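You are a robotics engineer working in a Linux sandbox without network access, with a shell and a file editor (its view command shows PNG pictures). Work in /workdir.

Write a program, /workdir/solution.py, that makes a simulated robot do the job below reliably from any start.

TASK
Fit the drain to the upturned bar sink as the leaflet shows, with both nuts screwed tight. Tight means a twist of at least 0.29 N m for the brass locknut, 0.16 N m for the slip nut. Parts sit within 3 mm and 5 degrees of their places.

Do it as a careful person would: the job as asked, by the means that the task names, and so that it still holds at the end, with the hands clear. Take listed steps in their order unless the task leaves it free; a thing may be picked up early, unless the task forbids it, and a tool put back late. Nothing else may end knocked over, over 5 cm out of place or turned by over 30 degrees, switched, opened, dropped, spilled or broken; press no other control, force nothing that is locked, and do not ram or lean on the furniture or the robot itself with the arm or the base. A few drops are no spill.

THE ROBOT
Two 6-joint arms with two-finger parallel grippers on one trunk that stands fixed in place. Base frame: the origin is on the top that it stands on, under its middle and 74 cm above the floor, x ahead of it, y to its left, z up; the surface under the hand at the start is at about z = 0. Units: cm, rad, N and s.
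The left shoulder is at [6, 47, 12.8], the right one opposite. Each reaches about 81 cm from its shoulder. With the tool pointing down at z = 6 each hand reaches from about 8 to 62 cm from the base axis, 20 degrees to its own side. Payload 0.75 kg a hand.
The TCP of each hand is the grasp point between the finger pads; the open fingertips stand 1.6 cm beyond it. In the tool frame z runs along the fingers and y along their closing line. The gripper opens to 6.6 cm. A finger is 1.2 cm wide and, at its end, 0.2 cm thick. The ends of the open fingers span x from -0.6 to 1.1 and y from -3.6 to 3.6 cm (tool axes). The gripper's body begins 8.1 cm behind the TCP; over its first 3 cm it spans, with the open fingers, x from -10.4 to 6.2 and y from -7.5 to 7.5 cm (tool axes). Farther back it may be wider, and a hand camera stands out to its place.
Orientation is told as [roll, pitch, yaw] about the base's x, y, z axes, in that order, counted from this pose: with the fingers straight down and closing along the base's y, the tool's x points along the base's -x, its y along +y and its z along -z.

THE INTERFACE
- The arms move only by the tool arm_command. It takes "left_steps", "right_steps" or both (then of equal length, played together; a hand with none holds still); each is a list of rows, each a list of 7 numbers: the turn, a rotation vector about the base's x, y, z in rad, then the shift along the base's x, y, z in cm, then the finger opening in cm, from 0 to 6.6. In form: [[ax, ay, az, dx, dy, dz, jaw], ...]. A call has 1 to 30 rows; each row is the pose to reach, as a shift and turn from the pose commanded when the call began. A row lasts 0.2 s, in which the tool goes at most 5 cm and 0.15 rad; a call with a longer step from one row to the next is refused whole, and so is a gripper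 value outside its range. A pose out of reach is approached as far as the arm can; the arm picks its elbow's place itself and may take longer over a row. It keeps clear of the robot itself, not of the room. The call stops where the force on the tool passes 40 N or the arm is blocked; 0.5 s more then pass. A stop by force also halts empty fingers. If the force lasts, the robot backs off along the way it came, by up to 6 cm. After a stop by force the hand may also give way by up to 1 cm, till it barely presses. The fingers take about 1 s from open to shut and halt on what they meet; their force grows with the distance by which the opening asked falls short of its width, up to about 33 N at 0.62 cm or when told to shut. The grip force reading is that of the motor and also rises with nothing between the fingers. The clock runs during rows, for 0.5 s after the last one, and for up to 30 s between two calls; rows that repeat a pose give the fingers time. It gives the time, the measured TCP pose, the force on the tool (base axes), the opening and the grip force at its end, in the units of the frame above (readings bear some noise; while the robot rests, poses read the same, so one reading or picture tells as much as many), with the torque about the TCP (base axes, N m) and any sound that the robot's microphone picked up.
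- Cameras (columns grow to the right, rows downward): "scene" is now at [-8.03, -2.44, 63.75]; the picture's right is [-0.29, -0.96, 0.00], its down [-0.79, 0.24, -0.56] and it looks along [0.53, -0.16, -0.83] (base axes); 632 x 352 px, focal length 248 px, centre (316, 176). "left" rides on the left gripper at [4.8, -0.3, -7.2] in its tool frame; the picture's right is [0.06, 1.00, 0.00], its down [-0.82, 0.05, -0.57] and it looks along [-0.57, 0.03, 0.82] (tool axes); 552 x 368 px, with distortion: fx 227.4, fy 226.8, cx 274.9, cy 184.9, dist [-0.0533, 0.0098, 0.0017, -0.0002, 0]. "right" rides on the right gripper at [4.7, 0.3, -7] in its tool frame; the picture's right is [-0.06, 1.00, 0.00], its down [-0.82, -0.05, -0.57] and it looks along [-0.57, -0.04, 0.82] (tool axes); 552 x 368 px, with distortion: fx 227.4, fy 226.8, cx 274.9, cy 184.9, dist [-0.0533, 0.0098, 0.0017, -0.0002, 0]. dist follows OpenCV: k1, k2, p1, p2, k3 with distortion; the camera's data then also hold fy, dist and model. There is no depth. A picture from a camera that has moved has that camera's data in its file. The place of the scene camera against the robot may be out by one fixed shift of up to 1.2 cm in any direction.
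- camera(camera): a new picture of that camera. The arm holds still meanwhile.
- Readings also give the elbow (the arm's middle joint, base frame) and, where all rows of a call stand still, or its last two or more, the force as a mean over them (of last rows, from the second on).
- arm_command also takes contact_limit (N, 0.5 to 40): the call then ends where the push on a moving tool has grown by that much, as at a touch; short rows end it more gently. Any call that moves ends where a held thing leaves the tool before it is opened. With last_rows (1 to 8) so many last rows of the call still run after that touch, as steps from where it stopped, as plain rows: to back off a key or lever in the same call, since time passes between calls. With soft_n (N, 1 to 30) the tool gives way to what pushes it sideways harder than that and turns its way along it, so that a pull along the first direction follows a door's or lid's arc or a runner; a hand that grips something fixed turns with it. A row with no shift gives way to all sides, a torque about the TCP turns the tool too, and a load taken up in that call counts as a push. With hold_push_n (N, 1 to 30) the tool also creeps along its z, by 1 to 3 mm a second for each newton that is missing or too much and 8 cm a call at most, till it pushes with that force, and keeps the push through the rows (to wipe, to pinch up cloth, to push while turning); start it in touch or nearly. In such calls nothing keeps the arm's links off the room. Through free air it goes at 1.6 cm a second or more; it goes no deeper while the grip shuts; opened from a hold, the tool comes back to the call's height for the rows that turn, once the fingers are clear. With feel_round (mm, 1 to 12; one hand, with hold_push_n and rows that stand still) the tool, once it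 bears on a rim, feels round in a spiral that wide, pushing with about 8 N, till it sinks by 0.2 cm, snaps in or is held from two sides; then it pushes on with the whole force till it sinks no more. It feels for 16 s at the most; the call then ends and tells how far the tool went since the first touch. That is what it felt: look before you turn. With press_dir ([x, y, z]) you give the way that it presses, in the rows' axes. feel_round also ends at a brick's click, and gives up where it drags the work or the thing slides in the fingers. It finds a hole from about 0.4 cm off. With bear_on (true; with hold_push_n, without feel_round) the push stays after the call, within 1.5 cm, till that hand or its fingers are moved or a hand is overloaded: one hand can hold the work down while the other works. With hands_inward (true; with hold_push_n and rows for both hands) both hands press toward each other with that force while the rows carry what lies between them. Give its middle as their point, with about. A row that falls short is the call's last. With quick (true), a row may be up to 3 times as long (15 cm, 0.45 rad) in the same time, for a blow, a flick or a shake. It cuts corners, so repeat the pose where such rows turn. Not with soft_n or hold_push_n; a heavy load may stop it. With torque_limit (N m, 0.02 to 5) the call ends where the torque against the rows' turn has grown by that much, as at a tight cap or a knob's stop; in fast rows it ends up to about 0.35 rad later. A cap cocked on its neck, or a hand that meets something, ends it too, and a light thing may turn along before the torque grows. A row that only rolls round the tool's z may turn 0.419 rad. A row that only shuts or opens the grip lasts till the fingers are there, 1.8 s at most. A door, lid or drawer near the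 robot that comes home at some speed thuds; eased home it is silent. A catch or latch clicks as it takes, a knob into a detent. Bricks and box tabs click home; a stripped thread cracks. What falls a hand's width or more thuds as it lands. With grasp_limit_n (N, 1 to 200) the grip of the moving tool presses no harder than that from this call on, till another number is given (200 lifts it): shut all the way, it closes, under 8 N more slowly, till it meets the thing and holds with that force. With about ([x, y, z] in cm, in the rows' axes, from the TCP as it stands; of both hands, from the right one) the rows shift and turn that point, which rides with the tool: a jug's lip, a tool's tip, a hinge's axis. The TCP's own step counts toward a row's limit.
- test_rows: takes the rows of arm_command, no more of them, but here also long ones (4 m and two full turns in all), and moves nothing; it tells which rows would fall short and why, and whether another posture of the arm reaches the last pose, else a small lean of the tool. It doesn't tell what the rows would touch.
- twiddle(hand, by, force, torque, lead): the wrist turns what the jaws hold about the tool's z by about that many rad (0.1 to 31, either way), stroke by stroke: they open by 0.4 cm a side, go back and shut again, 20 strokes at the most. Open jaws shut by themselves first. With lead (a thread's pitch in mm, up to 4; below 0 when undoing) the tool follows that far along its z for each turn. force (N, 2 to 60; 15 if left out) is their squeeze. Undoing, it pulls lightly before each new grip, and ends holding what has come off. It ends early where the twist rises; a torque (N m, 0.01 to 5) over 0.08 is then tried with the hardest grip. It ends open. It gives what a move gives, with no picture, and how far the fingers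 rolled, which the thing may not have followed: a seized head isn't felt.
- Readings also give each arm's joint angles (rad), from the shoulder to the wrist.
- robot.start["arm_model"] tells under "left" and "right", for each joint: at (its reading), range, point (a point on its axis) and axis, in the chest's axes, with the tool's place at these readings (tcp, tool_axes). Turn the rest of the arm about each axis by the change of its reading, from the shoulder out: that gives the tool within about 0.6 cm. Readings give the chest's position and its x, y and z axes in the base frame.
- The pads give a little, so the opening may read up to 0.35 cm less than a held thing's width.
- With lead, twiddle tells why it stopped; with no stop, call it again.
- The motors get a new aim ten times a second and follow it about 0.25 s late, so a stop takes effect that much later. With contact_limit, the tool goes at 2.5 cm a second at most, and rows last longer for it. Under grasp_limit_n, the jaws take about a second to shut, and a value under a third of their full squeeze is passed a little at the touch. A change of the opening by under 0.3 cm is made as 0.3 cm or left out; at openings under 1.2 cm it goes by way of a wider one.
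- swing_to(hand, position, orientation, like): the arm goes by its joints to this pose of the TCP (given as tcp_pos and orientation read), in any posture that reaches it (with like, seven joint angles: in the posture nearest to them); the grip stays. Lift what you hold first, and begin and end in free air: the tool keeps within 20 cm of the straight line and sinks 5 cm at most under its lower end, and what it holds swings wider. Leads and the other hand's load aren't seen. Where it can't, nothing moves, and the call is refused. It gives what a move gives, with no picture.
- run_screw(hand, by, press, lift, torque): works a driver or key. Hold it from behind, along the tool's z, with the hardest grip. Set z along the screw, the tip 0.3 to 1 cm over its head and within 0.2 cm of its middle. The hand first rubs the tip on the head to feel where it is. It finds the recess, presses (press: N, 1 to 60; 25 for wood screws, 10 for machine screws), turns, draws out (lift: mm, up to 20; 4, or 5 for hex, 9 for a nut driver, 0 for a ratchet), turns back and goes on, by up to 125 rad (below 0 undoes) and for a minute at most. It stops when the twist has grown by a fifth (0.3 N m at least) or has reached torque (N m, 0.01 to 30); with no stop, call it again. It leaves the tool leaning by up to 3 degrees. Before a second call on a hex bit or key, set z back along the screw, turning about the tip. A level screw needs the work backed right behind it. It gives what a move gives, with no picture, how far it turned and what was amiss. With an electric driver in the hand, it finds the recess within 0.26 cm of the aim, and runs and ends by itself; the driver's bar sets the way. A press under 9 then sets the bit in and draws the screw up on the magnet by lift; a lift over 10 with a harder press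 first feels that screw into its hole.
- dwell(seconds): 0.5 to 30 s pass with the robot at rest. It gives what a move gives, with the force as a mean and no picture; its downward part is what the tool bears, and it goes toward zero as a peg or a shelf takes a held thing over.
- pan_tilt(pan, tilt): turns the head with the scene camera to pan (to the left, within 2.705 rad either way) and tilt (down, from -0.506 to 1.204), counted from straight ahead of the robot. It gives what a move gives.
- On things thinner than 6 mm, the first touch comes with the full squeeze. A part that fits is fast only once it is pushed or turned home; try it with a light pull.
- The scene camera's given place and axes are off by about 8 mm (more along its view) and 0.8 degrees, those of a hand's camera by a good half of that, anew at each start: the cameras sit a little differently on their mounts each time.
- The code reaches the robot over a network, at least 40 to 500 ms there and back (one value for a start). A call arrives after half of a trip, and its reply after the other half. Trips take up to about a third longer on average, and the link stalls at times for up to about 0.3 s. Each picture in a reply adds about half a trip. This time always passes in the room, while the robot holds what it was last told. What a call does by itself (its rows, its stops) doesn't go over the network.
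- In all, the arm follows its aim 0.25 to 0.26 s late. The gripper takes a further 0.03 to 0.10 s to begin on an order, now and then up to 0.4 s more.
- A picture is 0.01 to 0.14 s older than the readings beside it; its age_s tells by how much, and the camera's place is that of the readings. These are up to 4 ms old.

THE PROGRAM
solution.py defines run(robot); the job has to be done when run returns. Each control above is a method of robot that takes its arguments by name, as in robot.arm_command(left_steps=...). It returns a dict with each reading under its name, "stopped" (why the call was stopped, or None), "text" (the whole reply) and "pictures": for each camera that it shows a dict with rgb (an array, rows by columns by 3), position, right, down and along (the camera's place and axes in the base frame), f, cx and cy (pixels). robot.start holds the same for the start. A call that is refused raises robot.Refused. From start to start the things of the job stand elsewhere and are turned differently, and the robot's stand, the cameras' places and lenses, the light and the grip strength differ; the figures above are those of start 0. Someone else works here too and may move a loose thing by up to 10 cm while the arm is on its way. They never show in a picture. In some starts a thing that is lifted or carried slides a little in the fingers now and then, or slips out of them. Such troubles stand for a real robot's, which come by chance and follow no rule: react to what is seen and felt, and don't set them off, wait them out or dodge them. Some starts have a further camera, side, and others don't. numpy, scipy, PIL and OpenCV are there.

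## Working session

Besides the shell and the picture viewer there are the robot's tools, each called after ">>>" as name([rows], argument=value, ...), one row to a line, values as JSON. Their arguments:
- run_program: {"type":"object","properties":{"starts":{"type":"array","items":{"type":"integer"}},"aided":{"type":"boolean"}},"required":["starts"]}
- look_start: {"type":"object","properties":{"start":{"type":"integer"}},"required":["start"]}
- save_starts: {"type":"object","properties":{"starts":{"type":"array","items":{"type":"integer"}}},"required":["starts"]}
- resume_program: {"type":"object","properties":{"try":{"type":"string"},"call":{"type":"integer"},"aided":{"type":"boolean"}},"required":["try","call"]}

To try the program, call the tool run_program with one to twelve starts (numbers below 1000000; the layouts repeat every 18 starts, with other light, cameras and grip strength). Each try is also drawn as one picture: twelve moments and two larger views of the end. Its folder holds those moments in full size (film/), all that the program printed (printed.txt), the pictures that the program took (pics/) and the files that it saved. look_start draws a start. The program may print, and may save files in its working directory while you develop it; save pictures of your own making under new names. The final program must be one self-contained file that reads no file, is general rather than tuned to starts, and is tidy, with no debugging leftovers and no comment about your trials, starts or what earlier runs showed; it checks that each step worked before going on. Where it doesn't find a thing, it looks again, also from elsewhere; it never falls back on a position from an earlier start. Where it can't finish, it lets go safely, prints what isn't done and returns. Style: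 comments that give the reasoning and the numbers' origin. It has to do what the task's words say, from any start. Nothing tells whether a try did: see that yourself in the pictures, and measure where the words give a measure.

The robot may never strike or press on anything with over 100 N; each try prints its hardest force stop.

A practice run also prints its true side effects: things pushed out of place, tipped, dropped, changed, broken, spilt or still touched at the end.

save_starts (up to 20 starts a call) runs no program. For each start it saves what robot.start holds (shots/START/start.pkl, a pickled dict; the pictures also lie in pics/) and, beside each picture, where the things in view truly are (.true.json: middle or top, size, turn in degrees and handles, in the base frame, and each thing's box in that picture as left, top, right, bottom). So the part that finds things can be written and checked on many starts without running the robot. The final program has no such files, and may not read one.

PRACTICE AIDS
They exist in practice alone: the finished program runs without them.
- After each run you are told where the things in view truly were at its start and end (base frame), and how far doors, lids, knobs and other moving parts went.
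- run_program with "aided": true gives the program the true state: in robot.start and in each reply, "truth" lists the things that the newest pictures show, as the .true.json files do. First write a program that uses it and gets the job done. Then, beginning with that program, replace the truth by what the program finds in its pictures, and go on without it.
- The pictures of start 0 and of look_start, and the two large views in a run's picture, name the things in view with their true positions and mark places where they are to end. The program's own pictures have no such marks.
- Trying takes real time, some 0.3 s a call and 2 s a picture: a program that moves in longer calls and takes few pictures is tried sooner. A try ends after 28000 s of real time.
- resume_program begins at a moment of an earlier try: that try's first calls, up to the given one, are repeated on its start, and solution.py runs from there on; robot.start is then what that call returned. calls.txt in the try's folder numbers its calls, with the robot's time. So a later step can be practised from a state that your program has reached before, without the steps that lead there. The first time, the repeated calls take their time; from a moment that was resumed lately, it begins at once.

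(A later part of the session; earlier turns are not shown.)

```bash
cd /workdir; ls; ls dev runs; wc -l dev/*; cat runs/006_start14/printed.txt | cut -c1-400 | head -120
```

```text
dev
pics
runs
shots
solution.py
start0
tmp
dev:
__pycache__
ba.py
ba2.py
base0.py
e1.py
e2.py
e3.py
e4.py
geo.py
lathe.py
mont.py
sfm.py
t1.py
t2.py
t3.py
t4.py

runs:
002_start5
003_start5
004_start5
005_start1
005_start14
006_start14
      0 dev/__pycache__
     40 dev/ba.py
     86 dev/ba2.py
     31 dev/base0.py
      9 dev/e1.py
     46 dev/e2.py
     51 dev/e3.py
     31 dev/e4.py
     20 dev/geo.py
    122 dev/lathe.py
     14 dev/mont.py
     43 dev/sfm.py
     30 dev/t1.py
     26 dev/t2.py
     70 dev/t3.py
     43 dev/t4.py
    662 total
right hand would fall short: row 1 (row 1: joint 5 at its end (1 is at the shoulder); short by 38.7 cm and 0.0 rad; no clear posture reaches the last pose from here)
t: 5.4
left_tcp_pos: [25.03, 40.07, 33.63]
left_orientation: [-0.011, 0.002, -0.001]
left_contact_force: [1.8, -2.2, 1.8]
left_wrist_torque: [0.0, -0.06, 0.03]
left_opening: 6.59
left_grasp_force: 0.0
left_joint angles: [0.339, -0.449, 0.0, 1.637, 0.01, 1.951, 0.34]
left_elbow: [-1.19, 49.49, 42.4]
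right_tcp_pos: [29.6, -0.79, 24.87]
right_orientation: [0.0, -0.213, 1.101]
right_contact_force: [-2.2, -4.1, -2.3]
right_wrist_torque: [-0.04, 0.04, -0.01]
right_opening: 6.59
right_grasp_force: 0.0
right_joint angles: [1.098, 0.456, 0.0, 0.869, 0.002, 1.604, -0.003]
right_elbow: [14.5, -30.49, 37.1]
chest position: [-0.02, -0.0, 12.8]
chest axes: [[1.0, 0.0, 0.0], [0.0, 1.0, 0.0], [0.0, 0.0, 1.0]]
head pan, tilt: [0.112, 1.133]
[29.6411 -0.5658 25.8621] [-0.002  0.006  0.019  0.002  0.004 -0.003]
[0. 0. 0. 0. 0. 0.] [-2.  7. 17.  2.  4. -3.] [-1.8, -4.7, -2.1] 6.5
[3. 3. 3. 3. 3. 3.] [-2. 11. 17.  2.  2. -3.] [-1.8, -4.2, -2.0] 7.5
[6. 6. 6. 6. 6. 6.] [ 0. 13. 17.  7.  6. -2.] [-0.7, -1.0, 0.4] 8.7
[9. 9. 9. 9. 9. 9.] [ 3. 14. 19.  7.  6.  3.] [0.4, 0.4, 1.6] 9.8
[12. 12. 12. 12. 12. 12.] [10. 14. 28.  7.  4. 10.] [0.5, 1.1, 1.0] 10.9
[15. 15. 15. 15. 15. 15.] [10. 21. 28. 12. 11. 12.] [-0.3, -2.7, -0.9] 11.9
[18. 18. 18. 18. 18. 18.] [12. 25. 28. 16. 16. 16.] [-0.8, -1.6, -0.2] 13.0
[21. 21. 21. 21. 21. 21.] [15. 26. 31. 19. 20. 17.] [-0.4, -1.4, 0.1] 14.1
[24. 24. 24. 24. 24. 24.] [19. 28. 38. 19. 20. 21.] [0.6, 1.1, 2.3] 15.2
[27. 27. 27. 27. 27. 27.] [22. 33. 40. 23. 23. 26.] [-1.1, -3.0, -0.8] 16.2
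[30. 30. 30. 30. 30. 30.] [24. 40. 38. 30. 30. 28.] [-1.1, -1.4, 0.0] 17.3
[27. 27. 27. 27. 27. 27.] [24. 40. 38. 28. 25. 28.] [-0.1, 0.0, -0.2] 18.4
[24. 24. 24. 24. 24. 24.] [24. 40. 38. 28. 27. 28.] [-0.6, 0.0, 0.0] 19.4
[21. 21. 21. 21. 21. 21.] [24. 40. 35. 23. 21. 28.] [0.1, 2.1, 0.8] 20.5
[18. 18. 18. 18. 18. 18.] [24. 40. 33. 16. 21. 26.] [0.6, 0.6, -0.1] 21.7
[15. 15. 15. 15. 15. 15.] [17. 40. 31. 16. 13. 21.] [1.5, 3.7, 1.2] 22.8
[12. 12. 12. 12. 12. 12.] [17. 39. 24. 16. 18. 21.] [-1.0, -1.0, -2.0] 23.9
[9. 9. 9. 9. 9. 9.] [15. 39. 24.  9. 11. 17.] [-1.2, 1.5, -1.1] 25.0
[6. 6. 6. 6. 6. 6.] [14. 39. 23.  3.  7. 16.] [0.4, 0.6, -1.5] 26.1
[3. 3. 3. 3. 3. 3.] [10. 39. 12.  2. 11. 10.] [-0.2, 0.7, -1.6] 27.2
[0. 0. 0. 0. 0. 0.] [ 7. 39.  7. -2.  9.  7.] [-0.5, -0.1, -1.6] 28.4
[-3. -3. -3. -3. -3. -3.] [ 1. 28.  7. -2. -3.  0.] [0.8, 3.3, 0.9] 29.5
[-6. -6. -6. -6. -6. -6.] [-2. 28. -4. -3. -1. -3.] [1.9, 4.5, 1.4] 30.6
[-9. -9. -9. -9. -9. -9.] [-6. 26. -9. -3.  2. -9.] [-0.5, 0.0, -0.9] 31.7
[-12. -12. -12. -12. -12. -12.] [ -9.  23.  -9.  -9.  -7. -12.] [1.8, 4.1, 1.2] 32.7
[-15. -15. -15. -15. -15. -15.] [-13.  16.  -7. -10. -15. -16.] [1.4, 5.1, 1.9] 33.8
[-18. -18. -18. -18. -18. -18.] [-13.  14.  -7. -16. -17. -16.] [2.6, 2.6, 0.7] 34.9
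[-21. -21. -21. -21. -21. -21.] [-18.   9.  -7. -19. -22. -19.] [1.8, 3.2, 0.8] 36.0
[-24. -24. -24. -24. -24. -24.] [-18.   7.  -9. -24. -22. -21.] [0.8, 0.5, -1.7] 37.0
[-27. -27. -27. -27. -27. -27.] [-23.   4. -16. -26. -26. -24.] [1.4, 3.4, 0.7] 38.3
[-30. -30. -30. -30. -30. -30.] [-25.  -1. -16. -26. -34. -28.] [2.7, 4.4, 2.2] 39.4
[-27. -27. -27. -27. -27. -27.] [-27.  -1. -14. -26. -29. -28.] [2.5, 4.9, 2.1] 40.5
[-24. -24. -24. -24. -24. -24.] [-27.  -1.  -5. -26. -31. -28.] [2.4, 4.5, 1.7] 41.5
[-21. -21. -21. -21. -21. -21.] [-27.  -1.  -7. -23. -22. -26.] [0.8, 0.5, -0.2] 42.6
[-18. -18. -18. -18. -18. -18.] [-23.  -1.  -4. -21. -22. -21.] [1.3, 3.2, 2.7] 43.7
[-15. -15. -15. -15. -15. -15.] [-20.  -1.  -2. -21. -19. -17.] [0.4, 0.3, 0.2] 44.8
[-12. -12. -12. -12. -12. -12.] [-18.  -1.  -2. -14. -10. -14.] [-0.8, -1.3, -0.6] 45.8
[-9. -9. -9. -9. -9. -9.] [-16.   0.  -2.  -5. -12. -12.] [-0.9, -0.6, 0.0] 46.9
[-6. -6. -6. -6. -6. -6.] [-13.   0.   5.  -5.  -8.  -9.] [-0.5, -0.8, -0.1] 48.0
[-3. -3. -3. -3. -3. -3.] [-11.   0.   9.  -2.  -8.  -7.] [-0.1, -0.2, 0.6] 49.1
[0. 0. 0. 0. 0. 0.] [-2.  9. 10. -3.  2.  0.] [-1.6, -3.4, -1.9] 50.1
[0. 0. 0. 0. 0. 0.] [-2.  9. 10. -5.  4.  0.] [-1.5, -3.8, -1.7] 51.2
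[0. 0. 0. 0. 0. 0.] [-2.  9. 10. -5.  4.  0.] [-1.5, -4.2, -1.9] 52.3
[0. 0. 0. 0. 0. 0.] [-2.  9. 10. -5.  4.  0.] [-1.9, -3.7, -1.5] 53.4
big
[60. 60. 60. 60. 60. 60.] [43. 60. 75. 54. 53. 49.] [1.8, -2.4, 1.5] 54.8
[0. 0. 0. 0. 0. 0.] [-2. 19. 38.  3. -3.  3.] [1.4, 1.8, -1.2] 56.2
[0. 0. 0. 0. 0. 0.] [-2. 14. 38.  2. -8.  3.] [2.0, 3.5, 0.5] 57.3
[-60. -60. -60. -60. -60. -60.] [-62. -29. -42. -58. -55. -56.] [0.6, 1.9, 0.2] 58.8
[0. 0. 0. 0. 0. 0.] [-4.  9.  0. -2.  2. -9.] [0.9, 0.5, 0.8] 60.0
[0. 0. 0. 0. 0. 0.] [-4.  9.  2. -2.  2. -7.] [0.0, 0.1, 1.3] 61.1
[60. 60. 60. 60. 60. 60.] [45. 56. 73. 52. 55. 54.] [2.2, -1.5, 3.9] 62.6
[0. 0. 0. 0. 0. 0.] [ 1. 25. 28.  3.  0.  7.] [0.8, 0.0, -1.0] 63.9
[0. 0. 0. 0. 0. 0.] [ 0. 23. 26.  3.  0.  5.] [-0.1, 1.1, -1.6] 64.9
[-60. -60. -60. -60. -60. -60.] [-58. -38. -23. -59. -68. -59.] [1.5, 2.0, -0.1] 66.5
[0. 0. 0. 0. 0. 0.] [ -4.  -3.  26.  -3. -19.  -7.] [0.4, 0.2, 1.1] 67.8
[0. 0. 0. 0. 0. 0.] [ -4.  -3.  30.   0. -15.  -5.] [-0.1, -1.2, 0.6] 68.8
dither
[60. 60. 60. 60. 60. 60.] [47. 54. 80. 47. 46. 54.] [1.6, 0.0, 2.5] 70.1
Traceback (most recent call last):
  File "solution.py", line 61, in run
    go([q0+sg*0.03,q0+sg*0.06]); go([q0+sg*(-1)**(k//2)*0.025*(1-k/24) for k in range(24)]+[q0])
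                                 ~~^^^^^^^^^^^^^^^^^^^^^^^^^^^^^^^^^^^^^^^^^^^^^^^^^^^^^^^^^^^^^
  File "solution.py", line 51, in go
    A.rows(rows); cur=qs[-1].copy(); m=np.array(A.r['right_joint angles'])[J6]
    ~~~~~~^^^^^^
  File "solution.py", line 15, in rows
    s.r = s.robot.arm_command(**{s.side+'_steps': [[float(v) for v in r] for r in rows]}, **kw)
          ~~~~~~~~~~~~~~~~~~~^^^^^^^^^^^^^^^^^^^^^^^^^^^^^^^^^^^^^^^^^^^^^^^^^^^^^^^^^^^^^^^^^^
Refused: row 3 steps farther than a row can; nothing movedwc: dev/__pycache__: Is a directory
```

```bash
cd /workdir; cat dev/base0.py dev/geo.py dev/lathe.py
```

```text
import numpy as np, cv2, pickle, time, os
from scipy.spatial.transform import Rotation as Rot
R0 = np.diag([-1., 1., -1.])
def rpy2R(o): return Rot.from_euler('xyz', o).as_matrix() @ R0
class Arm:
    def __init__(s, robot, side):
        s.robot, s.side = robot, side
        s.r = robot.start
        s.jaw = 6.6
    @property
    def p(s): return np.array(s.r[s.side+'_tcp_pos'], float)
    @property
    def R(s): return rpy2R(s.r[s.side+'_orientation'])
    def rows(s, rows, **kw):
        s.r = s.robot.arm_command(**{s.side+'_steps': [[float(v) for v in r] for r in rows]}, **kw)
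        return s.r
    def rel(s, d=(0,0,0), rv=(0,0,0), jaw=None, step=3., astep=0.12, hold=0, **kw):
        if jaw is not None: s.jaw = jaw
        d = np.array(d, float); rv = np.array(rv, float)
        n = max(1, int(np.ceil(max(np.linalg.norm(d)/step, np.linalg.norm(rv)/astep))))
        if n+hold > 30:
            s.rel(d/2, rv/2, None, step, astep, 0, **kw)
            return s.rel(d/2, rv/2, None, step, astep, hold, **kw)
        rows = [list(rv*k/n)+list(d*k/n)+[s.jaw] for k in range(1, n+1)]
        return s.rows(rows+[rows[-1]]*hold, **kw)
    def goto(s, p, o=None, R=None, **kw):
        if R is None: R = s.R if o is None else rpy2R(o)
        return s.rel(np.array(p)-s.p, Rot.from_matrix(R @ s.R.T).as_rotvec(), **kw)
    def show(s, tag=''):
        r = s.r; k = s.side
        print(tag, 't', r['t'], r[k+'_tcp_pos'], r[k+'_orientation'], 'F', r[k+'_contact_force'], 'T', r[k+'_wrist_torque'], 'op', r[k+'_opening'], r[k+'_grasp_force'], 'stop', r['stopped'])
import numpy as np, cv2, pickle
from scipy.spatial.transform import Rotation as Rot
R0 = np.diag([-1., 1., -1.])
def rpy2R(o): return Rot.from_euler('xyz', o).as_matrix() @ R0
def rv2R(v): return Rot.from_rotvec(v).as_matrix()
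def R2rv(R): return Rot.from_matrix(R).as_rotvec()
def ortho(R):
    u,_,v=np.linalg.svd(R); return u@v
K=np.array([[227.4,0,274.9],[0,226.8,184.9],[0,0,1]]); D=np.array([-0.0533,0.0098,0.0017,-0.0002,0])
def proj(P):
    P=np.asarray(P,float)
    x=P[...,0]/P[...,2]; y=P[...,1]/P[...,2]; r2=x*x+y*y
    k=1+D[0]*r2+D[1]*r2*r2
    return np.stack([K[0,0]*(x*k+2*D[2]*x*y+D[3]*(r2+2*x*x))+K[0,2], K[1,1]*(y*k+D[2]*(r2+2*y*y)+2*D[3]*x*y)+K[1,2]],-1)
def rays(uv):
    n=cv2.undistortPoints(np.asarray(uv,float).reshape(-1,1,2),K,D).reshape(-1,2)
    return np.c_[n,np.ones(len(n))]
def campose(pic): return ortho(np.c_[pic['right'],pic['down'],pic['along']]), np.array(pic['position'],float)
def tool(e):
    s=e['side']; return rpy2R(e['r'][s+'_orientation']), np.array(e['r'][s+'_tcp_pos'],float)
from geo import *
CELL=0.02
class Shape:
    def __init__(s, outline, rims, walls):
        s.o=np.array(outline,float); s.rims=list(rims); s.walls=list(walls)
        s.z0=s.o[:,1].min()-0.1
        px=np.round((s.o-[0,s.z0])/CELL).astype(np.int32)
        g=np.zeros((px[:,1].max()+6,px[:,0].max()+6),np.uint8); cv2.fillPoly(g,[px],1)
        s.solid=cv2.erode(g,np.ones((3,3),np.uint8))>0
        s.size=np.hypot(2*s.o[:,0].max(),np.ptp(s.o[:,1]))
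    def hides(s,P,eye):
        d=eye-P; d/=np.linalg.norm(d,axis=1)[:,None]
        t=np.r_[np.arange(0.05,1,0.05),np.arange(1,s.size,0.12)]
        Q=P[:,None]+t[:,None]*d[:,None]
        i=np.clip((Q[...,2]-s.z0)/CELL+.5,0,s.solid.shape[0]-1).astype(int); j=np.minimum(np.hypot(Q[...,0],Q[...,1])/CELL+.5,s.solid.shape[1]-1).astype(int)
        return s.solid[i,j].any(1)
    def edges(s,eye,px=3.0):
        # returns P,T,(ia,ib,f,phi)
        step=px*np.linalg.norm(eye-[0,0,s.o[:,1].mean()])/227
        A=[];B=[];Fr=[];Ph=[];T=[]
        for k in s.rims:
            n=int(np.clip(2*np.pi*s.o[k,0]/step,16,120)); a=np.arange(n)*2*np.pi/n
            A+=[k]*n;B+=[k]*n;Fr+=[0]*n;Ph+=list(a);T.append(np.c_[-np.sin(a),np.cos(a),0*a])
        rho=np.hypot(eye[0],eye[1]); pc=np.arctan2(eye[1],eye[0])
        for k in s.walls:
            k2=(k+1)%len(s.o); (r1,z1),(r2,z2)=s.o[k],s.o[k2]
            c=(r1+(r2-r1)*(eye[2]-z1)/(z2-z1))/max(rho,1e-6)
            if abs(c)>=1: continue
            n=int(np.clip(np.hypot(r2-r1,z2-z1)*rho/np.linalg.norm(eye)/step,1,30)); f=(np.arange(n)+.5)/n
            for a in (pc+np.arccos(c),pc-np.arccos(c)):
                A+=[k]*n;B+=[k2]*n;Fr+=list(f);Ph+=[a]*n
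                T.append(np.tile(np.array([(r2-r1)*np.cos(a),(r2-r1)*np.sin(a),z2-z1])/np.hypot(r2-r1,z2-z1),(n,1)))
        info=np.c_[A,B,Fr,Ph]; T=np.vstack(T); P=s.points(s.o,info)
        v=~s.hides(P,eye)
        return P[v],T[v],info[v]
    @staticmethod
    def points(o,info):
        a=info[:,0].astype(int);b=info[:,1].astype(int);f=info[:,2:3]; rz=o[a]*(1-f)+o[b]*f
        return np.c_[rz[:,0]*np.cos(info[:,3]),rz[:,0]*np.sin(info[:,3]),rz[:,1]]
def prep(rgb):
    return cv2.GaussianBlur(rgb.astype(np.float32),(0,0),0.6)
def search(img,uv,n,reach,mask=None,floor=2.0):
    s=np.arange(-reach-1.5,reach+1.51,0.5); t=np.c_[-n[:,1],n[:,0]]
    prof=0
    for o in (-1.2,0,1.2):
        Q=(uv+o*t)[:,None]+s[:,None]*n[:,None]
        prof=prof+cv2.remap(img,Q[...,0].astype(np.float32),Q[...,1].astype(np.float32),cv2.INTER_CUBIC,borderMode=cv2.BORDER_REPLICATE)/3
    g=np.linalg.norm(prof[:,2:]-prof[:,:-2],axis=2)/np.sqrt(3); s=s[1:-1]
    pk=(g[:,1:-1]>=g[:,:-2])&(g[:,1:-1]>g[:,2:])&(g[:,1:-1]>floor)
    sc=pk*np.sqrt(g[:,1:-1])*np.exp(-.5*(s[1:-1]/(0.7*reach))**2)
    k=sc.argmax(1)+1; i=np.arange(len(uv)); a,b,c=g[i,k-1],g[i,k],g[i,k+1]
    off=s[k]+0.25*(a-c)/np.minimum(a-2*b+c,-1e-6)
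    ok=sc.max(1)>0
    return off,b,ok
def normals(Pc,Tc):
    uv=proj(Pc); t=proj(Pc+0.02*Tc)-uv; t/=np.linalg.norm(t,axis=1)[:,None]+1e-12
    return uv,np.c_[t[:,1],-t[:,0]]
def inside(uv,mask):
    ok=(uv[:,0]>3)&(uv[:,0]<548)&(uv[:,1]>3)&(uv[:,1]<364)
    ij=np.round(uv[ok]).astype(int); ok[ok]=mask[ij[:,1],ij[:,0]]>0
    return ok
def dark_mask(rgb):
    # free of fingers (rough)
    g=cv2.GaussianBlur(rgb,(0,0),1).max(2)
    return g
def observe(shape,img,mask,R,t,reach):
    P,T,info=shape.edges(-R.T@t)
    Pc=P@R.T+t; f=Pc[:,2]>2; P,T,info,Pc=P[f],T[f],info[f],Pc[f]
    f=np.hypot(Pc[:,0],Pc[:,1])<1.7*Pc[:,2]; P,T,info,Pc=P[f],T[f],info[f],Pc[f]
    uv,n=normals(Pc,T@R.T); v=inside(uv,mask); P,info,uv,n=P[v],info[v],uv[v],n[v]
    if len(P)<3: return None
    off,g,ok=search(img,uv,n,reach)
    return dict(P=P[ok],info=info[ok],uv=(uv+off[:,None]*n)[ok],n=n[ok],g=g[ok],total=len(P))
def overlay(rgb,items,box=None,s=4):
    im=cv2.resize(np.clip(255*(rgb[:,:,::-1]/255.)**0.75,0,255).astype(np.uint8),None,fx=s,fy=s,interpolation=cv2.INTER_CUBIC); al=[]
    for shape,R,t in items:
        P,T,info=shape.edges(-R.T@t,px=4); uv=proj(P@R.T+t); al.append(uv)
        for u in uv: cv2.circle(im,tuple(np.round((u+.5)*s-.5).astype(int)),1,(0,255,0),-1)
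    if box:
        al=np.vstack(al); c=(al.min(0)+al.max(0))/2; h=max(np.ptp(al,axis=0).max()/2+6,20)
        im=cv2.getRectSubPix(im,(int(2*h*s),int(2*h*s)),tuple(map(float,(c+.5)*s))); im=cv2.resize(im,(box,box),interpolation=cv2.INTER_AREA)[::-1,::-1]
    return np.ascontiguousarray(im)
def fit_single(shape,img,mask,R,t,reaches=(8,6,4,3,2,2,1.5),srot=0.1):
    R0_=R.copy()
    for reach in reaches:
        o=observe(shape,img,mask,R,t,reach)
        if o is None or len(o['P'])<8: return None
        for _ in range(3):
            f=lambda R,t: ((proj(o['P']@R.T+t)-o['uv'])*o['n']).sum(1)
            r=f(R,t); J=np.stack([(f(R@rv2R(1e-4*v),t)-r)/1e-4 for v in np.eye(3)[:2]]+[(f(R,t+1e-3*v)-r)/1e-3 for v in np.eye(3)],1)
            w=1/(1+(r/(reach/3))**2)*np.minimum(o['g']/12,1)/reach**2
            H=J.T@(J*w[:,None])+np.diag([1/srot**2]*2+[0.1]*3); b=J.T@(w*r); b[:2]+=R2rv(R0_.T@R)[:2]/srot**2
            dx=-np.linalg.solve(H,b); R=R@rv2R([dx[0],dx[1],0]); t=t+dx[2:]
    return R,t,(np.abs(r)<0.7).sum()/o['total'],o['total']
def grid(ims,cols):
    ims=list(ims)
    while len(ims)%cols: ims.append(np.zeros_like(ims[0]))
    return np.vstack([np.hstack(ims[i:i+cols]) for i in range(0,len(ims),cols)])
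SH={
 'rubber gasket':([(4.45,0),(5.6,0),(5.6,.4),(4.45,.4)],[0,1,2,3],[]),
 'friction ring':([(4.45,0),(5.6,0),(5.6,.2),(4.45,.2)],[0,1,2,3],[]),
 'pressure cup':([(4.5,0),(5.5,0),(5.5,.2),(4.8,.2),(4.8,1.9),(2.85,3.95),(2.85,5.2),(2.5,5.2),(2.5,3.9),(4.5,1.8)],[1,2,3,4,5,6,7,8],[3,4,5]),
 'sealing washer':([(1.25,0),(1.55,0),(1.6,.65),(2.05,.65),(2.05,.95),(1.55,.95),(1.5,1.65),(1.25,1.65)],[0,3,4,6,7],[]),
 'flanged tailpiece':([(1.65,0),(2.05,0),(2.05,.2),(1.9,.2),(1.9,7.75),(1.75,8),(1.6,8)],[0,1,4,6],[3]),
 'brass locknut':([(2.4,0),(2.95,0),(2.95,1.1),(2.45,1.1)],[0,1,2,3],[1]),
 'slip nut':([(2.15,0),(2.55,0),(2.55,1.6),(1.97,1.6),(1.97,1.3),(2.15,1.3)],[0,1,2,3],[]),
 'strainer':([(0,-7),(4.25,-7),(4.25,-5.6),(2.4,-3.9),(2.4,-1.6),(2.1,-1.3),(2.1,0),(1.68,0),(1.68,-1.6),(0,-1.6)],[1,2,3,6,7,8],[1,3,5]),
}
BASEZ={'rubber gasket':1.6,'friction ring':1.6}
NOM,SEG,FX=pickle.load(open('/workdir/tmp/fing.pkl','rb'))
def finger_mask(Rm,tm,o,grow=4):
    m=np.full((368,552),255,np.uint8)
    H=np.array([(0,0,1.62),(.95,0,1.62),(.95,.2,1.62),(0,.2,1.62),(-2.6,.6,-5.3),(2.0,2.5,-3.7),(2.1,.55,-3.4),(2.9,.55,-4.4),(2.9,3,-4.4),(-2.6,3,-5.3),(2.4,.8,-5.6)])
    for sg in (1,-1):
        for idx in ([0,1,2,3,4,5,6,9],[4,5,6,7,8,9,10]):
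            P=H[idx].copy(); P[:,1]=sg*(P[:,1]+o/2); Pc=(P-tm)@Rm; Pc[:,2]=np.maximum(Pc[:,2],0.3)
            a,b=np.triu_indices(len(Pc),1); Q=(Pc[a][:,None]+np.linspace(0,1,40)[:,None]*(Pc[b]-Pc[a])[:,None]).reshape(-1,3)
            Q[:,:2]/=np.maximum(1,np.hypot(Q[:,0],Q[:,1])/Q[:,2]/1.9)[:,None]
            cv2.fillConvexPoly(m,cv2.convexHull(np.round(proj(Q)).astype(np.int32)),0)
    return cv2.erode(m,np.ones((2*grow+1,)*2,np.uint8))
def truemount(s,side):
    R,t=NOM[side]; x=FX[(s,side)]; return rv2R(x[:3])@R,t+x[3:]
```

```bash
cd /workdir; cat dev/t1.py dev/t3.py dev/t4.py dev/e4.py dev/e3.py; ls runs/005_start14 runs/004_start5 tmp
```

```text
import sys; sys.path.insert(0,'/workdir/dev')
from lathe import *
L=pickle.load(open('/workdir/runs/004_start5/log.pkl','rb'))
TR={'slip':('slip nut',[26.6,38.7,0]),'gask':('rubber gasket',[22,22.5,1.6]),'fric':('friction ring',[37,22.5,1.6]),'tail':('flanged tailpiece',[47,-30.5,0]),'cup':('pressure cup',[47,-42.2,0]),'wash':('sealing washer',[29.1,-43.8,0]),'lock':('brass locknut',[3.8,-16.9,0]),'str':('strainer',[29.5,-5,20])}
def coarse(sh,img,mask,R,t,span=40):
    g=np.stack([cv2.Sobel(img,cv2.CV_32F,1,0),cv2.Sobel(img,cv2.CV_32F,0,1)],-1)/8
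    best=(-1,)
    for sc in (0.9,0.95,1,1.05,1.1):
        tt=t*sc
        P,T,info=sh.edges(-R.T@tt); uv,n=normals(P@R.T+tt,T@R.T)
        acc=0
        for u,nn in zip(uv[::2],n[::2]):
            x,y=np.round(u).astype(int); ys=np.clip(np.arange(y-span,y+span+1),0,367); xs=np.clip(np.arange(x-span,x+span+1),0,551)
            p=g[np.ix_(ys,xs)]; a=np.linalg.norm(p@nn,axis=2); b=np.linalg.norm(p@[nn[1],-nn[0]],axis=2)
            acc=acc+np.clip((a-b)/(a+b+4),0,1)
        acc=cv2.GaussianBlur(acc,(0,0),1)/len(uv); k=np.unravel_index(acc.argmax(),acc.shape)
        if acc[k]>best[0]:
            c=tt+R@[0,0,P[:,2].mean()]; r=rays(proj(c)+[k[1]-span,k[0]-span])[0]
            best=(acc[k],tt+r*c[2]-c)
    return best[1]
if __name__=='__main__':
    ims=[];out=[]
    for e in L:
        if e['tag'] not in TR: continue
        name,p=TR[e['tag']]; sh=Shape(*SH[name]); Rc,C=campose(e['pic']); img=prep(e['pic']['rgb']); mask=np.ones((368,552))
        R=Rc.T; t=Rc.T@(np.array(p)-C); t=coarse(sh,img,mask,R,t)
        R,t,q,n=fit_single(sh,img,mask,R,t,reaches=(5,4,3,2,2,1.5))
        print(name,np.round(Rc@t+C-p,2),np.round(np.degrees(Rc@R[:,2]),1)[:2],round(q,2),n)
        ims.append(overlay(e['pic']['rgb'],[(sh,R,t)],box=380)); out.append((name,e['pic']['rgb'],R,t))
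    cv2.imwrite('/workdir/tmp/m.png',grid(ims,5)); pickle.dump(out,open('/workdir/tmp/v5.pkl','wb'))
import sys; sys.path.insert(0,'/workdir/dev')
from lathe import *
from scipy.optimize import least_squares
import glob
np.set_printoptions(precision=3,suppress=True,linewidth=200)
def mount(pic,r,side):
    Rc,C=campose(pic); Rt=rpy2R(r[side+'_orientation']); return Rt.T@Rc, Rt.T@(C-np.array(r[side+'_tcp_pos']))
V=[]; NOM={}
for side in ('left','right'):
    M=[]
    for s in range(18):
        d=pickle.load(open(f'/workdir/shots/{s}/start.pkl','rb')); M.append(mount(d['pictures'][side],d,side))
        V.append(((s,side),d['pictures'][side]['rgb'],6.6))
    NOM[side]=(ortho(sum(m[0] for m in M)),np.mean([m[1] for m in M],0)); print(side,R2rv(NOM[side][0]),NOM[side][1])
for s in (1,14):
    for e in pickle.load(open(f'/workdir/runs/005_start{s}/log.pkl','rb'))['log']:
        o=e['r'][e['side']+'_opening']
        if o>1 and (e['tag']=='fing' or e['tag'].startswith('str')): V.append(((s,e['side']),e['pic']['rgb'],6.6 if o>6.5 else o))
keys=sorted({v[0] for v in V})
SEG=np.array([[(0.87,0,1.95),(0.15,0,1.9)],[(0,0,1.75),(-2.0,0.5,-4.4)],[(1.0,0.1,1.7),(1.8,1.75,-1.8)],[(1.5,0.67,-5.1),(0.2,0.63,-5.12)],[(1.2,0.55,-3.9),(1.8,0.6,-4.55)]])
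NS=[6,30,20,12,8]
def pts(SEG,o):
    P=[];T=[];I=[]
    for sg in (1,-1):
        for k,(a,b) in enumerate(SEG):
            f=np.linspace(0,1,NS[k])[:,None]; p=a+(b-a)*f; p[:,1]=sg*(p[:,1]+o/2); P.append(p); T.append(np.tile((b-a)*[1,sg,1],(NS[k],1))); I+=[k]*NS[k]
    return np.vstack(P),np.vstack(T),np.array(I)
# initial segments from the hand-picked view
R,t=NOM['right']; R=R; t=t+[0,0.03,0]
def back(uv,y): r=R@rays(uv)[0]; return t+r*(y+3.3-t[1])/r[1]-[0,3.3,0]
SEG[2]=[back((358,133),0.1),back((480,160.5),1.5)]; SEG[3]=[back((535,263),0.67),back((495,300),0.63)]; SEG[4]=[back((465,229.5),0.56),back((520,232.5),0.6)]
print(SEG)
X={k:np.zeros(6) for k in keys}
def cam(k,x): R,t=NOM[k[1]]; return rv2R(x[:3])@R,t+x[3:]
IM=[prep(v[1]) for v in V]
def obs(SEG,reach):
    O=[]
    for v,img in zip(V,IM):
        R,t=cam(v[0],X[v[0]]); P,T,I=pts(SEG,v[2]); uv,n=normals((P-t)@R,T@R/np.linalg.norm(T,axis=1)[:,None])
        ok=inside(uv,np.ones((368,552)))
        if v[2]<6: ok&=(I<2)|((I==2)&(P[:,2]>0))
        # polarity: dark finger on one side
        s=np.arange(-reach-1.5,reach+1.51,0.5); Q=uv[:,None]+s[:,None]*n[:,None]
        pr=cv2.remap(img.max(2),Q[...,0].astype(np.float32),Q[...,1].astype(np.float32),cv2.INTER_CUBIC,borderMode=cv2.BORDER_REPLICATE)
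        sg=np.sign(P[:,1])*np.array([-1,-1,1,1,-1])[I]
        pr=np.log(np.maximum(pr,0)+25) if reach>2.5 else pr/50
        g=(pr[:,2:]-pr[:,:-2])*sg[:,None]; s=s[1:-1]; k=g[:,1:-1].argmax(1)+1; i=np.arange(len(k)); a,b,c=g[i,k-1],g[i,k],g[i,k+1]
        off=s[k]+np.clip(0.25*(a-c)/np.minimum(a-2*b+c,-1e-6),-.5,.5); ok&=b>0.1
        O.append((ok,uv+off[:,None]*n,n))
    return O
def resid(SEG,v,o,x):
    R,t=cam(v[0],x); P,T,I=pts(SEG,v[2]); return ((proj((P-t)@R)-o[1])*o[2]).sum(1)[o[0]]
S0=SEG.copy()
for it,reach in enumerate([18,18,12,8,8,5,5,3,3,2,2,2,2]):
    O=obs(SEG,reach); sc=max(reach/4,0.3)
    n=len(keys)*6+SEG.size; H=np.zeros((n,n)); b=np.zeros(n); allr=[]
    for v,o in zip(V,O):
        x=X[v[0]]; r=resid(SEG,v,o,x); w=1/(1+(r/sc)**2)/sc**2/4; allr.append(r)
        J=[(resid(SEG,v,o,x+1e-5*e)-r)/1e-5 for e in np.eye(6)]+[(resid(SEG+1e-5*e.reshape(SEG.shape),v,o,x)-r)/1e-5 for e in np.eye(SEG.size)]
        J=np.array(J).T; c=np.r_[keys.index(v[0])*6+np.arange(6),len(keys)*6+np.arange(SEG.size)]
        H[np.ix_(c,c)]+=J.T@(J*w[:,None]); b[c]+=J.T@(w*r)
    pw=np.r_[np.tile([1/0.008**2]*3+[1/0.3**2]*3,len(keys)),np.full(SEG.size,1/0.5**2 if it>2 else 1e4)]
    b+=pw*np.r_[np.concatenate([X[k] for k in keys]),(SEG-S0).ravel()]
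    dx=-np.linalg.solve(H+np.diag(pw),b)
    for i,k in enumerate(keys): X[k]=X[k]+dx[6*i:6*i+6]
    SEG=SEG+dx[len(keys)*6:].reshape(SEG.shape); r=np.concatenate(allr); print(reach,len(r),np.median(np.abs(r)),(np.abs(r)<0.7).mean())
print(SEG)
for k in keys: print(k,np.degrees(X[k][:3]),X[k][3:],[round((np.abs(r)<0.7).sum()/152,2) for v,r in zip(V,allr) if v[0]==k][:1])
A=np.array([X[k] for k in keys]); A[:,:3]=np.degrees(A[:,:3]); print(A.mean(0),A.std(0))
pickle.dump((NOM,SEG,X),open('/workdir/tmp/fing.pkl','wb'))
import sys; sys.path.insert(0,'/workdir/dev')
from lathe import *
from scipy.optimize import least_squares
np.set_printoptions(precision=3,suppress=True,linewidth=200)
cams,objs,PROF=pickle.load(open('/workdir/tmp/ba2.pkl','rb'))
J6=[0,1,3,4,5,6]
def make(am):
    at=np.array(am['at'])[J6]; pt=np.array(am['point'])[J6]+[0,0,12.8]; ax=np.array(am['axis'])[J6]; ax/=np.linalg.norm(ax,axis=1)[:,None]
    Rt=ortho(np.array(am['tool_axes']).T); tcp=np.array(am['tcp'])+[0,0,12.8]
    def fk(q):
        R=np.eye(3); t=np.zeros(3); P=[];A=[]
        for k in range(6):
            P.append(R@pt[k]+t); A.append(R@ax[k]); Rk=rv2R(ax[k]*(q[k]-at[k])); t=t+R@(pt[k]-Rk@pt[k]); R=R@Rk
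        return R@Rt,R@tcp+t,np.array(P),np.array(A)
    return fk
if __name__=='__main__':
  for s in (1,14):
    st=pickle.load(open(f'/workdir/shots/{s}/start.pkl','rb'))
    for side in ('left','right'):
        fk=make(st['arm_model'][side]); cs=[c for c in cams if c['s']==s and c['e'].get('side')==side and (c['n']>40 or len(c['vis'])>=2) and c['e']['tag']!='fing']
        Q=np.array([c['e']['r'][side+'_joint angles'] for c in cs])[:,J6]
        Rn,tn=NOM[side]; Rm,tm=truemount(s,side)
        read=[(lambda R,C:(R@Rn.T,C-R@Rn.T@tn))(*campose(c['e']['pic'])) for c in cs]
        d=np.array([np.r_[fk(q)[1]-r[1],tool(c['e'])[1]-r[1]] for q,r,c in zip(Q,read,cs)]); print(s,side,len(cs),'fk-camread',d.mean(0),d.std(0))
        def grav(q):
            R,t,P,A=fk(q); com=[(P[1]+P[2])/2,(P[2]+P[4])/2,P[4]+(t-P[4])*0.45]; m=[0.8,0.8,0.9]; g=np.zeros(6)
            for k,links in ((1,[0,1,2]),(2,[1,2]),(3,[2]),(4,[2])): g[k]=sum(np.cross(com[l]-P[k],[0,0,-m[l]*.0981])@A[k] for l in links)
            return g
        G=np.array([grav(q) for q in Q]); F0=[fk(q) for q in Q]
        def model(x,i,src):
            R,t,_,_=fk(Q[i]+x[:6]+np.r_[0,x[6:10],0]*G[i]); R0_,t0=F0[i][:2]
            Rr,tr=read[i] if src==0 else (tool(cs[i]['e']) if src==1 else (R0_,t0))
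            Rb=rv2R(x[10:13]); Rt=Rb@R@R0_.T@Rr; tt=Rb@(t-t0+tr-F0[i][2][0])+F0[i][2][0]+x[13:16]
            return Rt@rv2R(x[16:19])@Rm,tt+Rt@(tm+x[19:22])
        for name,sg in (('off',[.1]*6+[1e-5]*4+[1e-5]*3+[1e-4]*3+[.002]*3+[.03]*3),('off+grav',[.1]*6+[.02]*4+[1e-5]*3+[1e-4]*3+[.002]*3+[.03]*3),('off+grav+baset',[.1]*6+[.02]*4+[1e-5]*3+[2]*3+[.002]*3+[.03]*3),('off+grav+toolt',[.1]*6+[.02]*4+[1e-5]*3+[1e-4]*3+[.002]*3+[2]*3),('off+grav+base',[.1]*6+[.02]*4+[.03]*3+[2]*3+[.002]*3+[.03]*3),('all',[.1]*6+[.02]*4+[.03]*3+[2]*3+[.03]*3+[2]*3)):
          for src in ((0,1) if name=='all' else (0,)):
            def res(x):
                o=[]
                for i,c in enumerate(cs):
                    R,C=model(x,i,src); o.append(np.r_[np.degrees(R2rv(R@c['R'].T))/0.15,(C-c['C'])/0.06])
                return np.r_[np.ravel(o),x/np.array(sg)]
            r=least_squares(res,np.zeros(22),loss='soft_l1',x_scale=np.array(sg),max_nfev=25); e=r.fun[:-22].reshape(-1,6)*([.15]*3+[.06]*3); x=r.x
            print('  ',name,src,'mad',1.48*np.median(np.abs(e),0),'dq',np.degrees(x[:6]).round(2),'c',np.degrees(x[6:10]).round(2),'base',np.degrees(x[10:13]).round(2),x[13:16].round(2),'mount',np.degrees(x[16:19]).round(2),x[19:].round(2))
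import sys; sys.path.insert(0,'/workdir/dev')
from t4 import make, J6
from geo import rv2R,R2rv
def run(robot):
    np.set_printoptions(precision=4,suppress=True,linewidth=200)
    A=Arm(robot,'right'); fk=make(robot.start['arm_model']['right'])
    L=Arm(robot,'left'); L.goto([25,40,33],[0,0,0])
    print(robot.test_rows(right_steps=[[0,0,0,60,0,0,6.6]])['text'])
    LOG=[]
    for q0 in (np.array([1.1,0.45,0.85,0,1.6,0]),np.array([0.5,-0.3,2.1,0,1.35,0])):
        R,t,_,_=fk(q0)
        r=robot.swing_to(hand='right',position=[float(v) for v in t],orientation=[float(v) for v in Rot.from_matrix(R@R0).as_euler('xyz')])
        A.r=r; print(r['text']); print(t,np.array(r['right_joint angles'])[J6]-q0)
        cur=q0.copy()
        def go(qs):
            nonlocal cur
            Rc,tc,_,_=fk(cur); rows=[]
            for q in qs:
                R,t,_,_=fk(q); rows.append(list(R2rv(R@Rc.T))+list(t-tc)+[6.6])
            A.rows(rows); cur=qs[-1].copy(); m=np.array(A.r['right_joint angles'])[J6]
            LOG.append((cur,m,A.r['right_contact_force'],A.r['right_wrist_torque'],A.r['right_tcp_pos']))
            print(((cur-q0)*1000).round(),((m-q0)*1000).round(),A.r['right_contact_force'],A.r['t'])
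        for k in list(range(0,31,3))+list(range(27,-31,-3))+list(range(-27,1,3))+[0,0,0]:
            go([q0+k*0.001])
        print('big')
        for sg in (1,-1,1,-1):
            go([q0+sg*0.03,q0+sg*0.06,q0+sg*0.06]); go([q0+sg*0.03,q0]); go([q0])
        print('dither')
        for sg in (1,-1,1,-1):
            go([q0+sg*0.03,q0+sg*0.06]); go([q0+sg*(-1)**(k//2)*0.025*(1-k/24) for k in range(24)]+[q0])
    pickle.dump(LOG,open('log.pkl','wb'))
LOG=[]
def snap(robot, A, tag):
    r=robot.camera(camera=A.side)
    LOG.append(dict(tag=tag, side=A.side, pic=r['pictures'][A.side], truth=r.get('truth'), r={k:v for k,v in A.r.items() if k!='pictures'}))
    cv2.imwrite(f'{len(LOG):02d}_{tag}.png', r['pictures'][A.side]['rgb'][:,:,::-1])
def look(robot, A, target, dist, elev, az, tag, v=0.0, roll=0):
    d=np.array([np.cos(elev)*np.cos(az),np.cos(elev)*np.sin(az),-np.sin(elev)])
    cam=np.array(target)-dist*d
    pitch=-(np.pi/2-(elev-v)-0.607)
    R=rpy2R([roll,pitch,az])
    p=cam-R@np.array([4.75,0,-7.1])
    A.goto(p,R=R); snap(robot,A,tag)
def run(robot):
    L = Arm(robot, 'left'); Rr = Arm(robot, 'right')
    T={t['name']:np.array(t['centre']) for t in robot.start['truth']}
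    print(T)
    G=T['rubber gasket']; S=G+[7.5,-27.5,0]; S[2]=19
    L.goto([30,40,33],[0,0,0]); Rr.goto([30,-35,33],[0,0,0])
    # fingers
    for A in (L,Rr):
        A.goto([28,A.p[1],33],[0,-0.7,0])
        for j in (6.6,5.0,3.5,2.0,0.0):
            A.rel(jaw=j,hold=3); A.show('jaw'); snap(robot,A,'fing')
        A.rel(jaw=6.6)
        A.goto([28,A.p[1],33],[0,0,0])
    C=G+[7.5,0,0]
    for yaw in (0,-0.8,-1.6,-2.4,-1.6,-0.8,0,0.8,1.6):
        if yaw==0: L.goto(C+[0,3,22],[0,0,yaw])
        else: L.rel(rv=L.R[:,2]*-(yaw-last))
        last=yaw
        snap(robot,L,'roll')
    for d in ([0,0,-6],[0,0,0],[4,0,0],[-4,0,0],[-4,8,0],[0,-4,0]):
        L.goto(C+[0,3,20]+d,[0,0,-1.2]); snap(robot,L,'shift')
    for o in ([0.15,0,-1.2],[-0.15,0,-1.2],[0,0.15,-1.2],[0,-0.3,-1.2]):
        L.goto(C+[0,3,20],o); snap(robot,L,'tilt')
    L.goto([22,25,35],[0,0,-1.0])
    for el,az,di in ((1.4,-1.1,18),(1.1,-1.1,16),(0.7,-1.1,18),(0.3,-1.1,19),(0.3,-1.6,19),(1.0,-1.6,19),(1.3,-0.3,17),(1.3,-2.0,25)):
        look(robot,L,S,di,el,az,'strL',0.3)
    L.goto([22,35,35],[0,0,0])
    Rr.goto([22,-25,35],[0,0,1.0])
    for el,az,di in ((1.4,1.1,18),(1.1,1.1,16),(0.7,1.1,18),(0.3,1.1,19),(0.3,1.6,19),(1.0,1.6,19),(1.3,0.3,17),(1.3,2.0,25)):
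        look(robot,Rr,S,di,el,az,'strR',0.3)
    C=np.array([30,-30,0.])
    for yaw in (0,0.8,1.6,2.4,1.6,0,-0.8,-1.6):
        if yaw==0: Rr.goto(C+[0,0,27],[0,0.3,yaw]) if False else Rr.goto(C+[0,0,27],[0,0,yaw])
        else: Rr.rel(rv=Rr.R[:,2]*-(yaw-last))
        last=yaw
        snap(robot,Rr,'roll')
    for d in ([-10,0,0],[-10,-10,-5],[5,-10,-5],[10,5,0],[-15,10,0]):
        Rr.goto(C+[0,0,25]+d,[0,0,0]); snap(robot,Rr,'shift')
    pickle.dump(dict(log=LOG,start=robot.start),open('log.pkl','wb'))
runs/004_start5:
01_leaf.png
02_leaf.png
03_leaf.png
04_leaf.png
05_slip.png
06_slip.png
07_gask.png
08_gask.png
09_fric.png
10_str.png
11_str.png
12_str.png
13_str.png
14_tail.png
15_tail.png
16_cup.png
17_cup.png
18_wash.png
19_wash.png
20_lock.png
21_lock.png
calls.txt
film
film.png
log.pkl
pics
printed.txt
solution.py

runs/005_start14:
01_fing.png
02_fing.png
03_fing.png
04_fing.png
05_fing.png
06_fing.png
07_fing.png
08_fing.png
09_fing.png
10_fing.png
11_roll.png
12_roll.png
13_roll.png
14_roll.png
15_roll.png
16_roll.png
17_roll.png
18_roll.png
19_roll.png
20_shift.png
21_shift.png
22_shift.png
23_shift.png
24_shift.png
25_shift.png
26_tilt.png
27_tilt.png
28_tilt.png
29_tilt.png
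30_strL.png
31_strL.png
32_strL.png
33_strL.png
34_strL.png
35_strL.png
36_strL.png
37_strL.png
38_strR.png
39_strR.png
40_strR.png
41_strR.png
42_strR.png
43_strR.png
44_strR.png
45_strR.png
46_roll.png
47_roll.png
48_roll.png
49_roll.png
50_roll.png
51_roll.png
52_roll.png
53_roll.png
54_shift.png
55_shift.png
56_shift.png
57_shift.png
58_shift.png
calls.txt
film
film.png
log.pkl
pics
printed.txt
solution.py

tmp:
ba2.pkl
ba_005_start1.pkl
ba_005_start14.pkl
fing.pkl
m.png
m2.png
m3.png
sc0.png
sc1.png
side.png
tracks_005_start1.pkl
tracks_005_start14.pkl
v5.pkl
```

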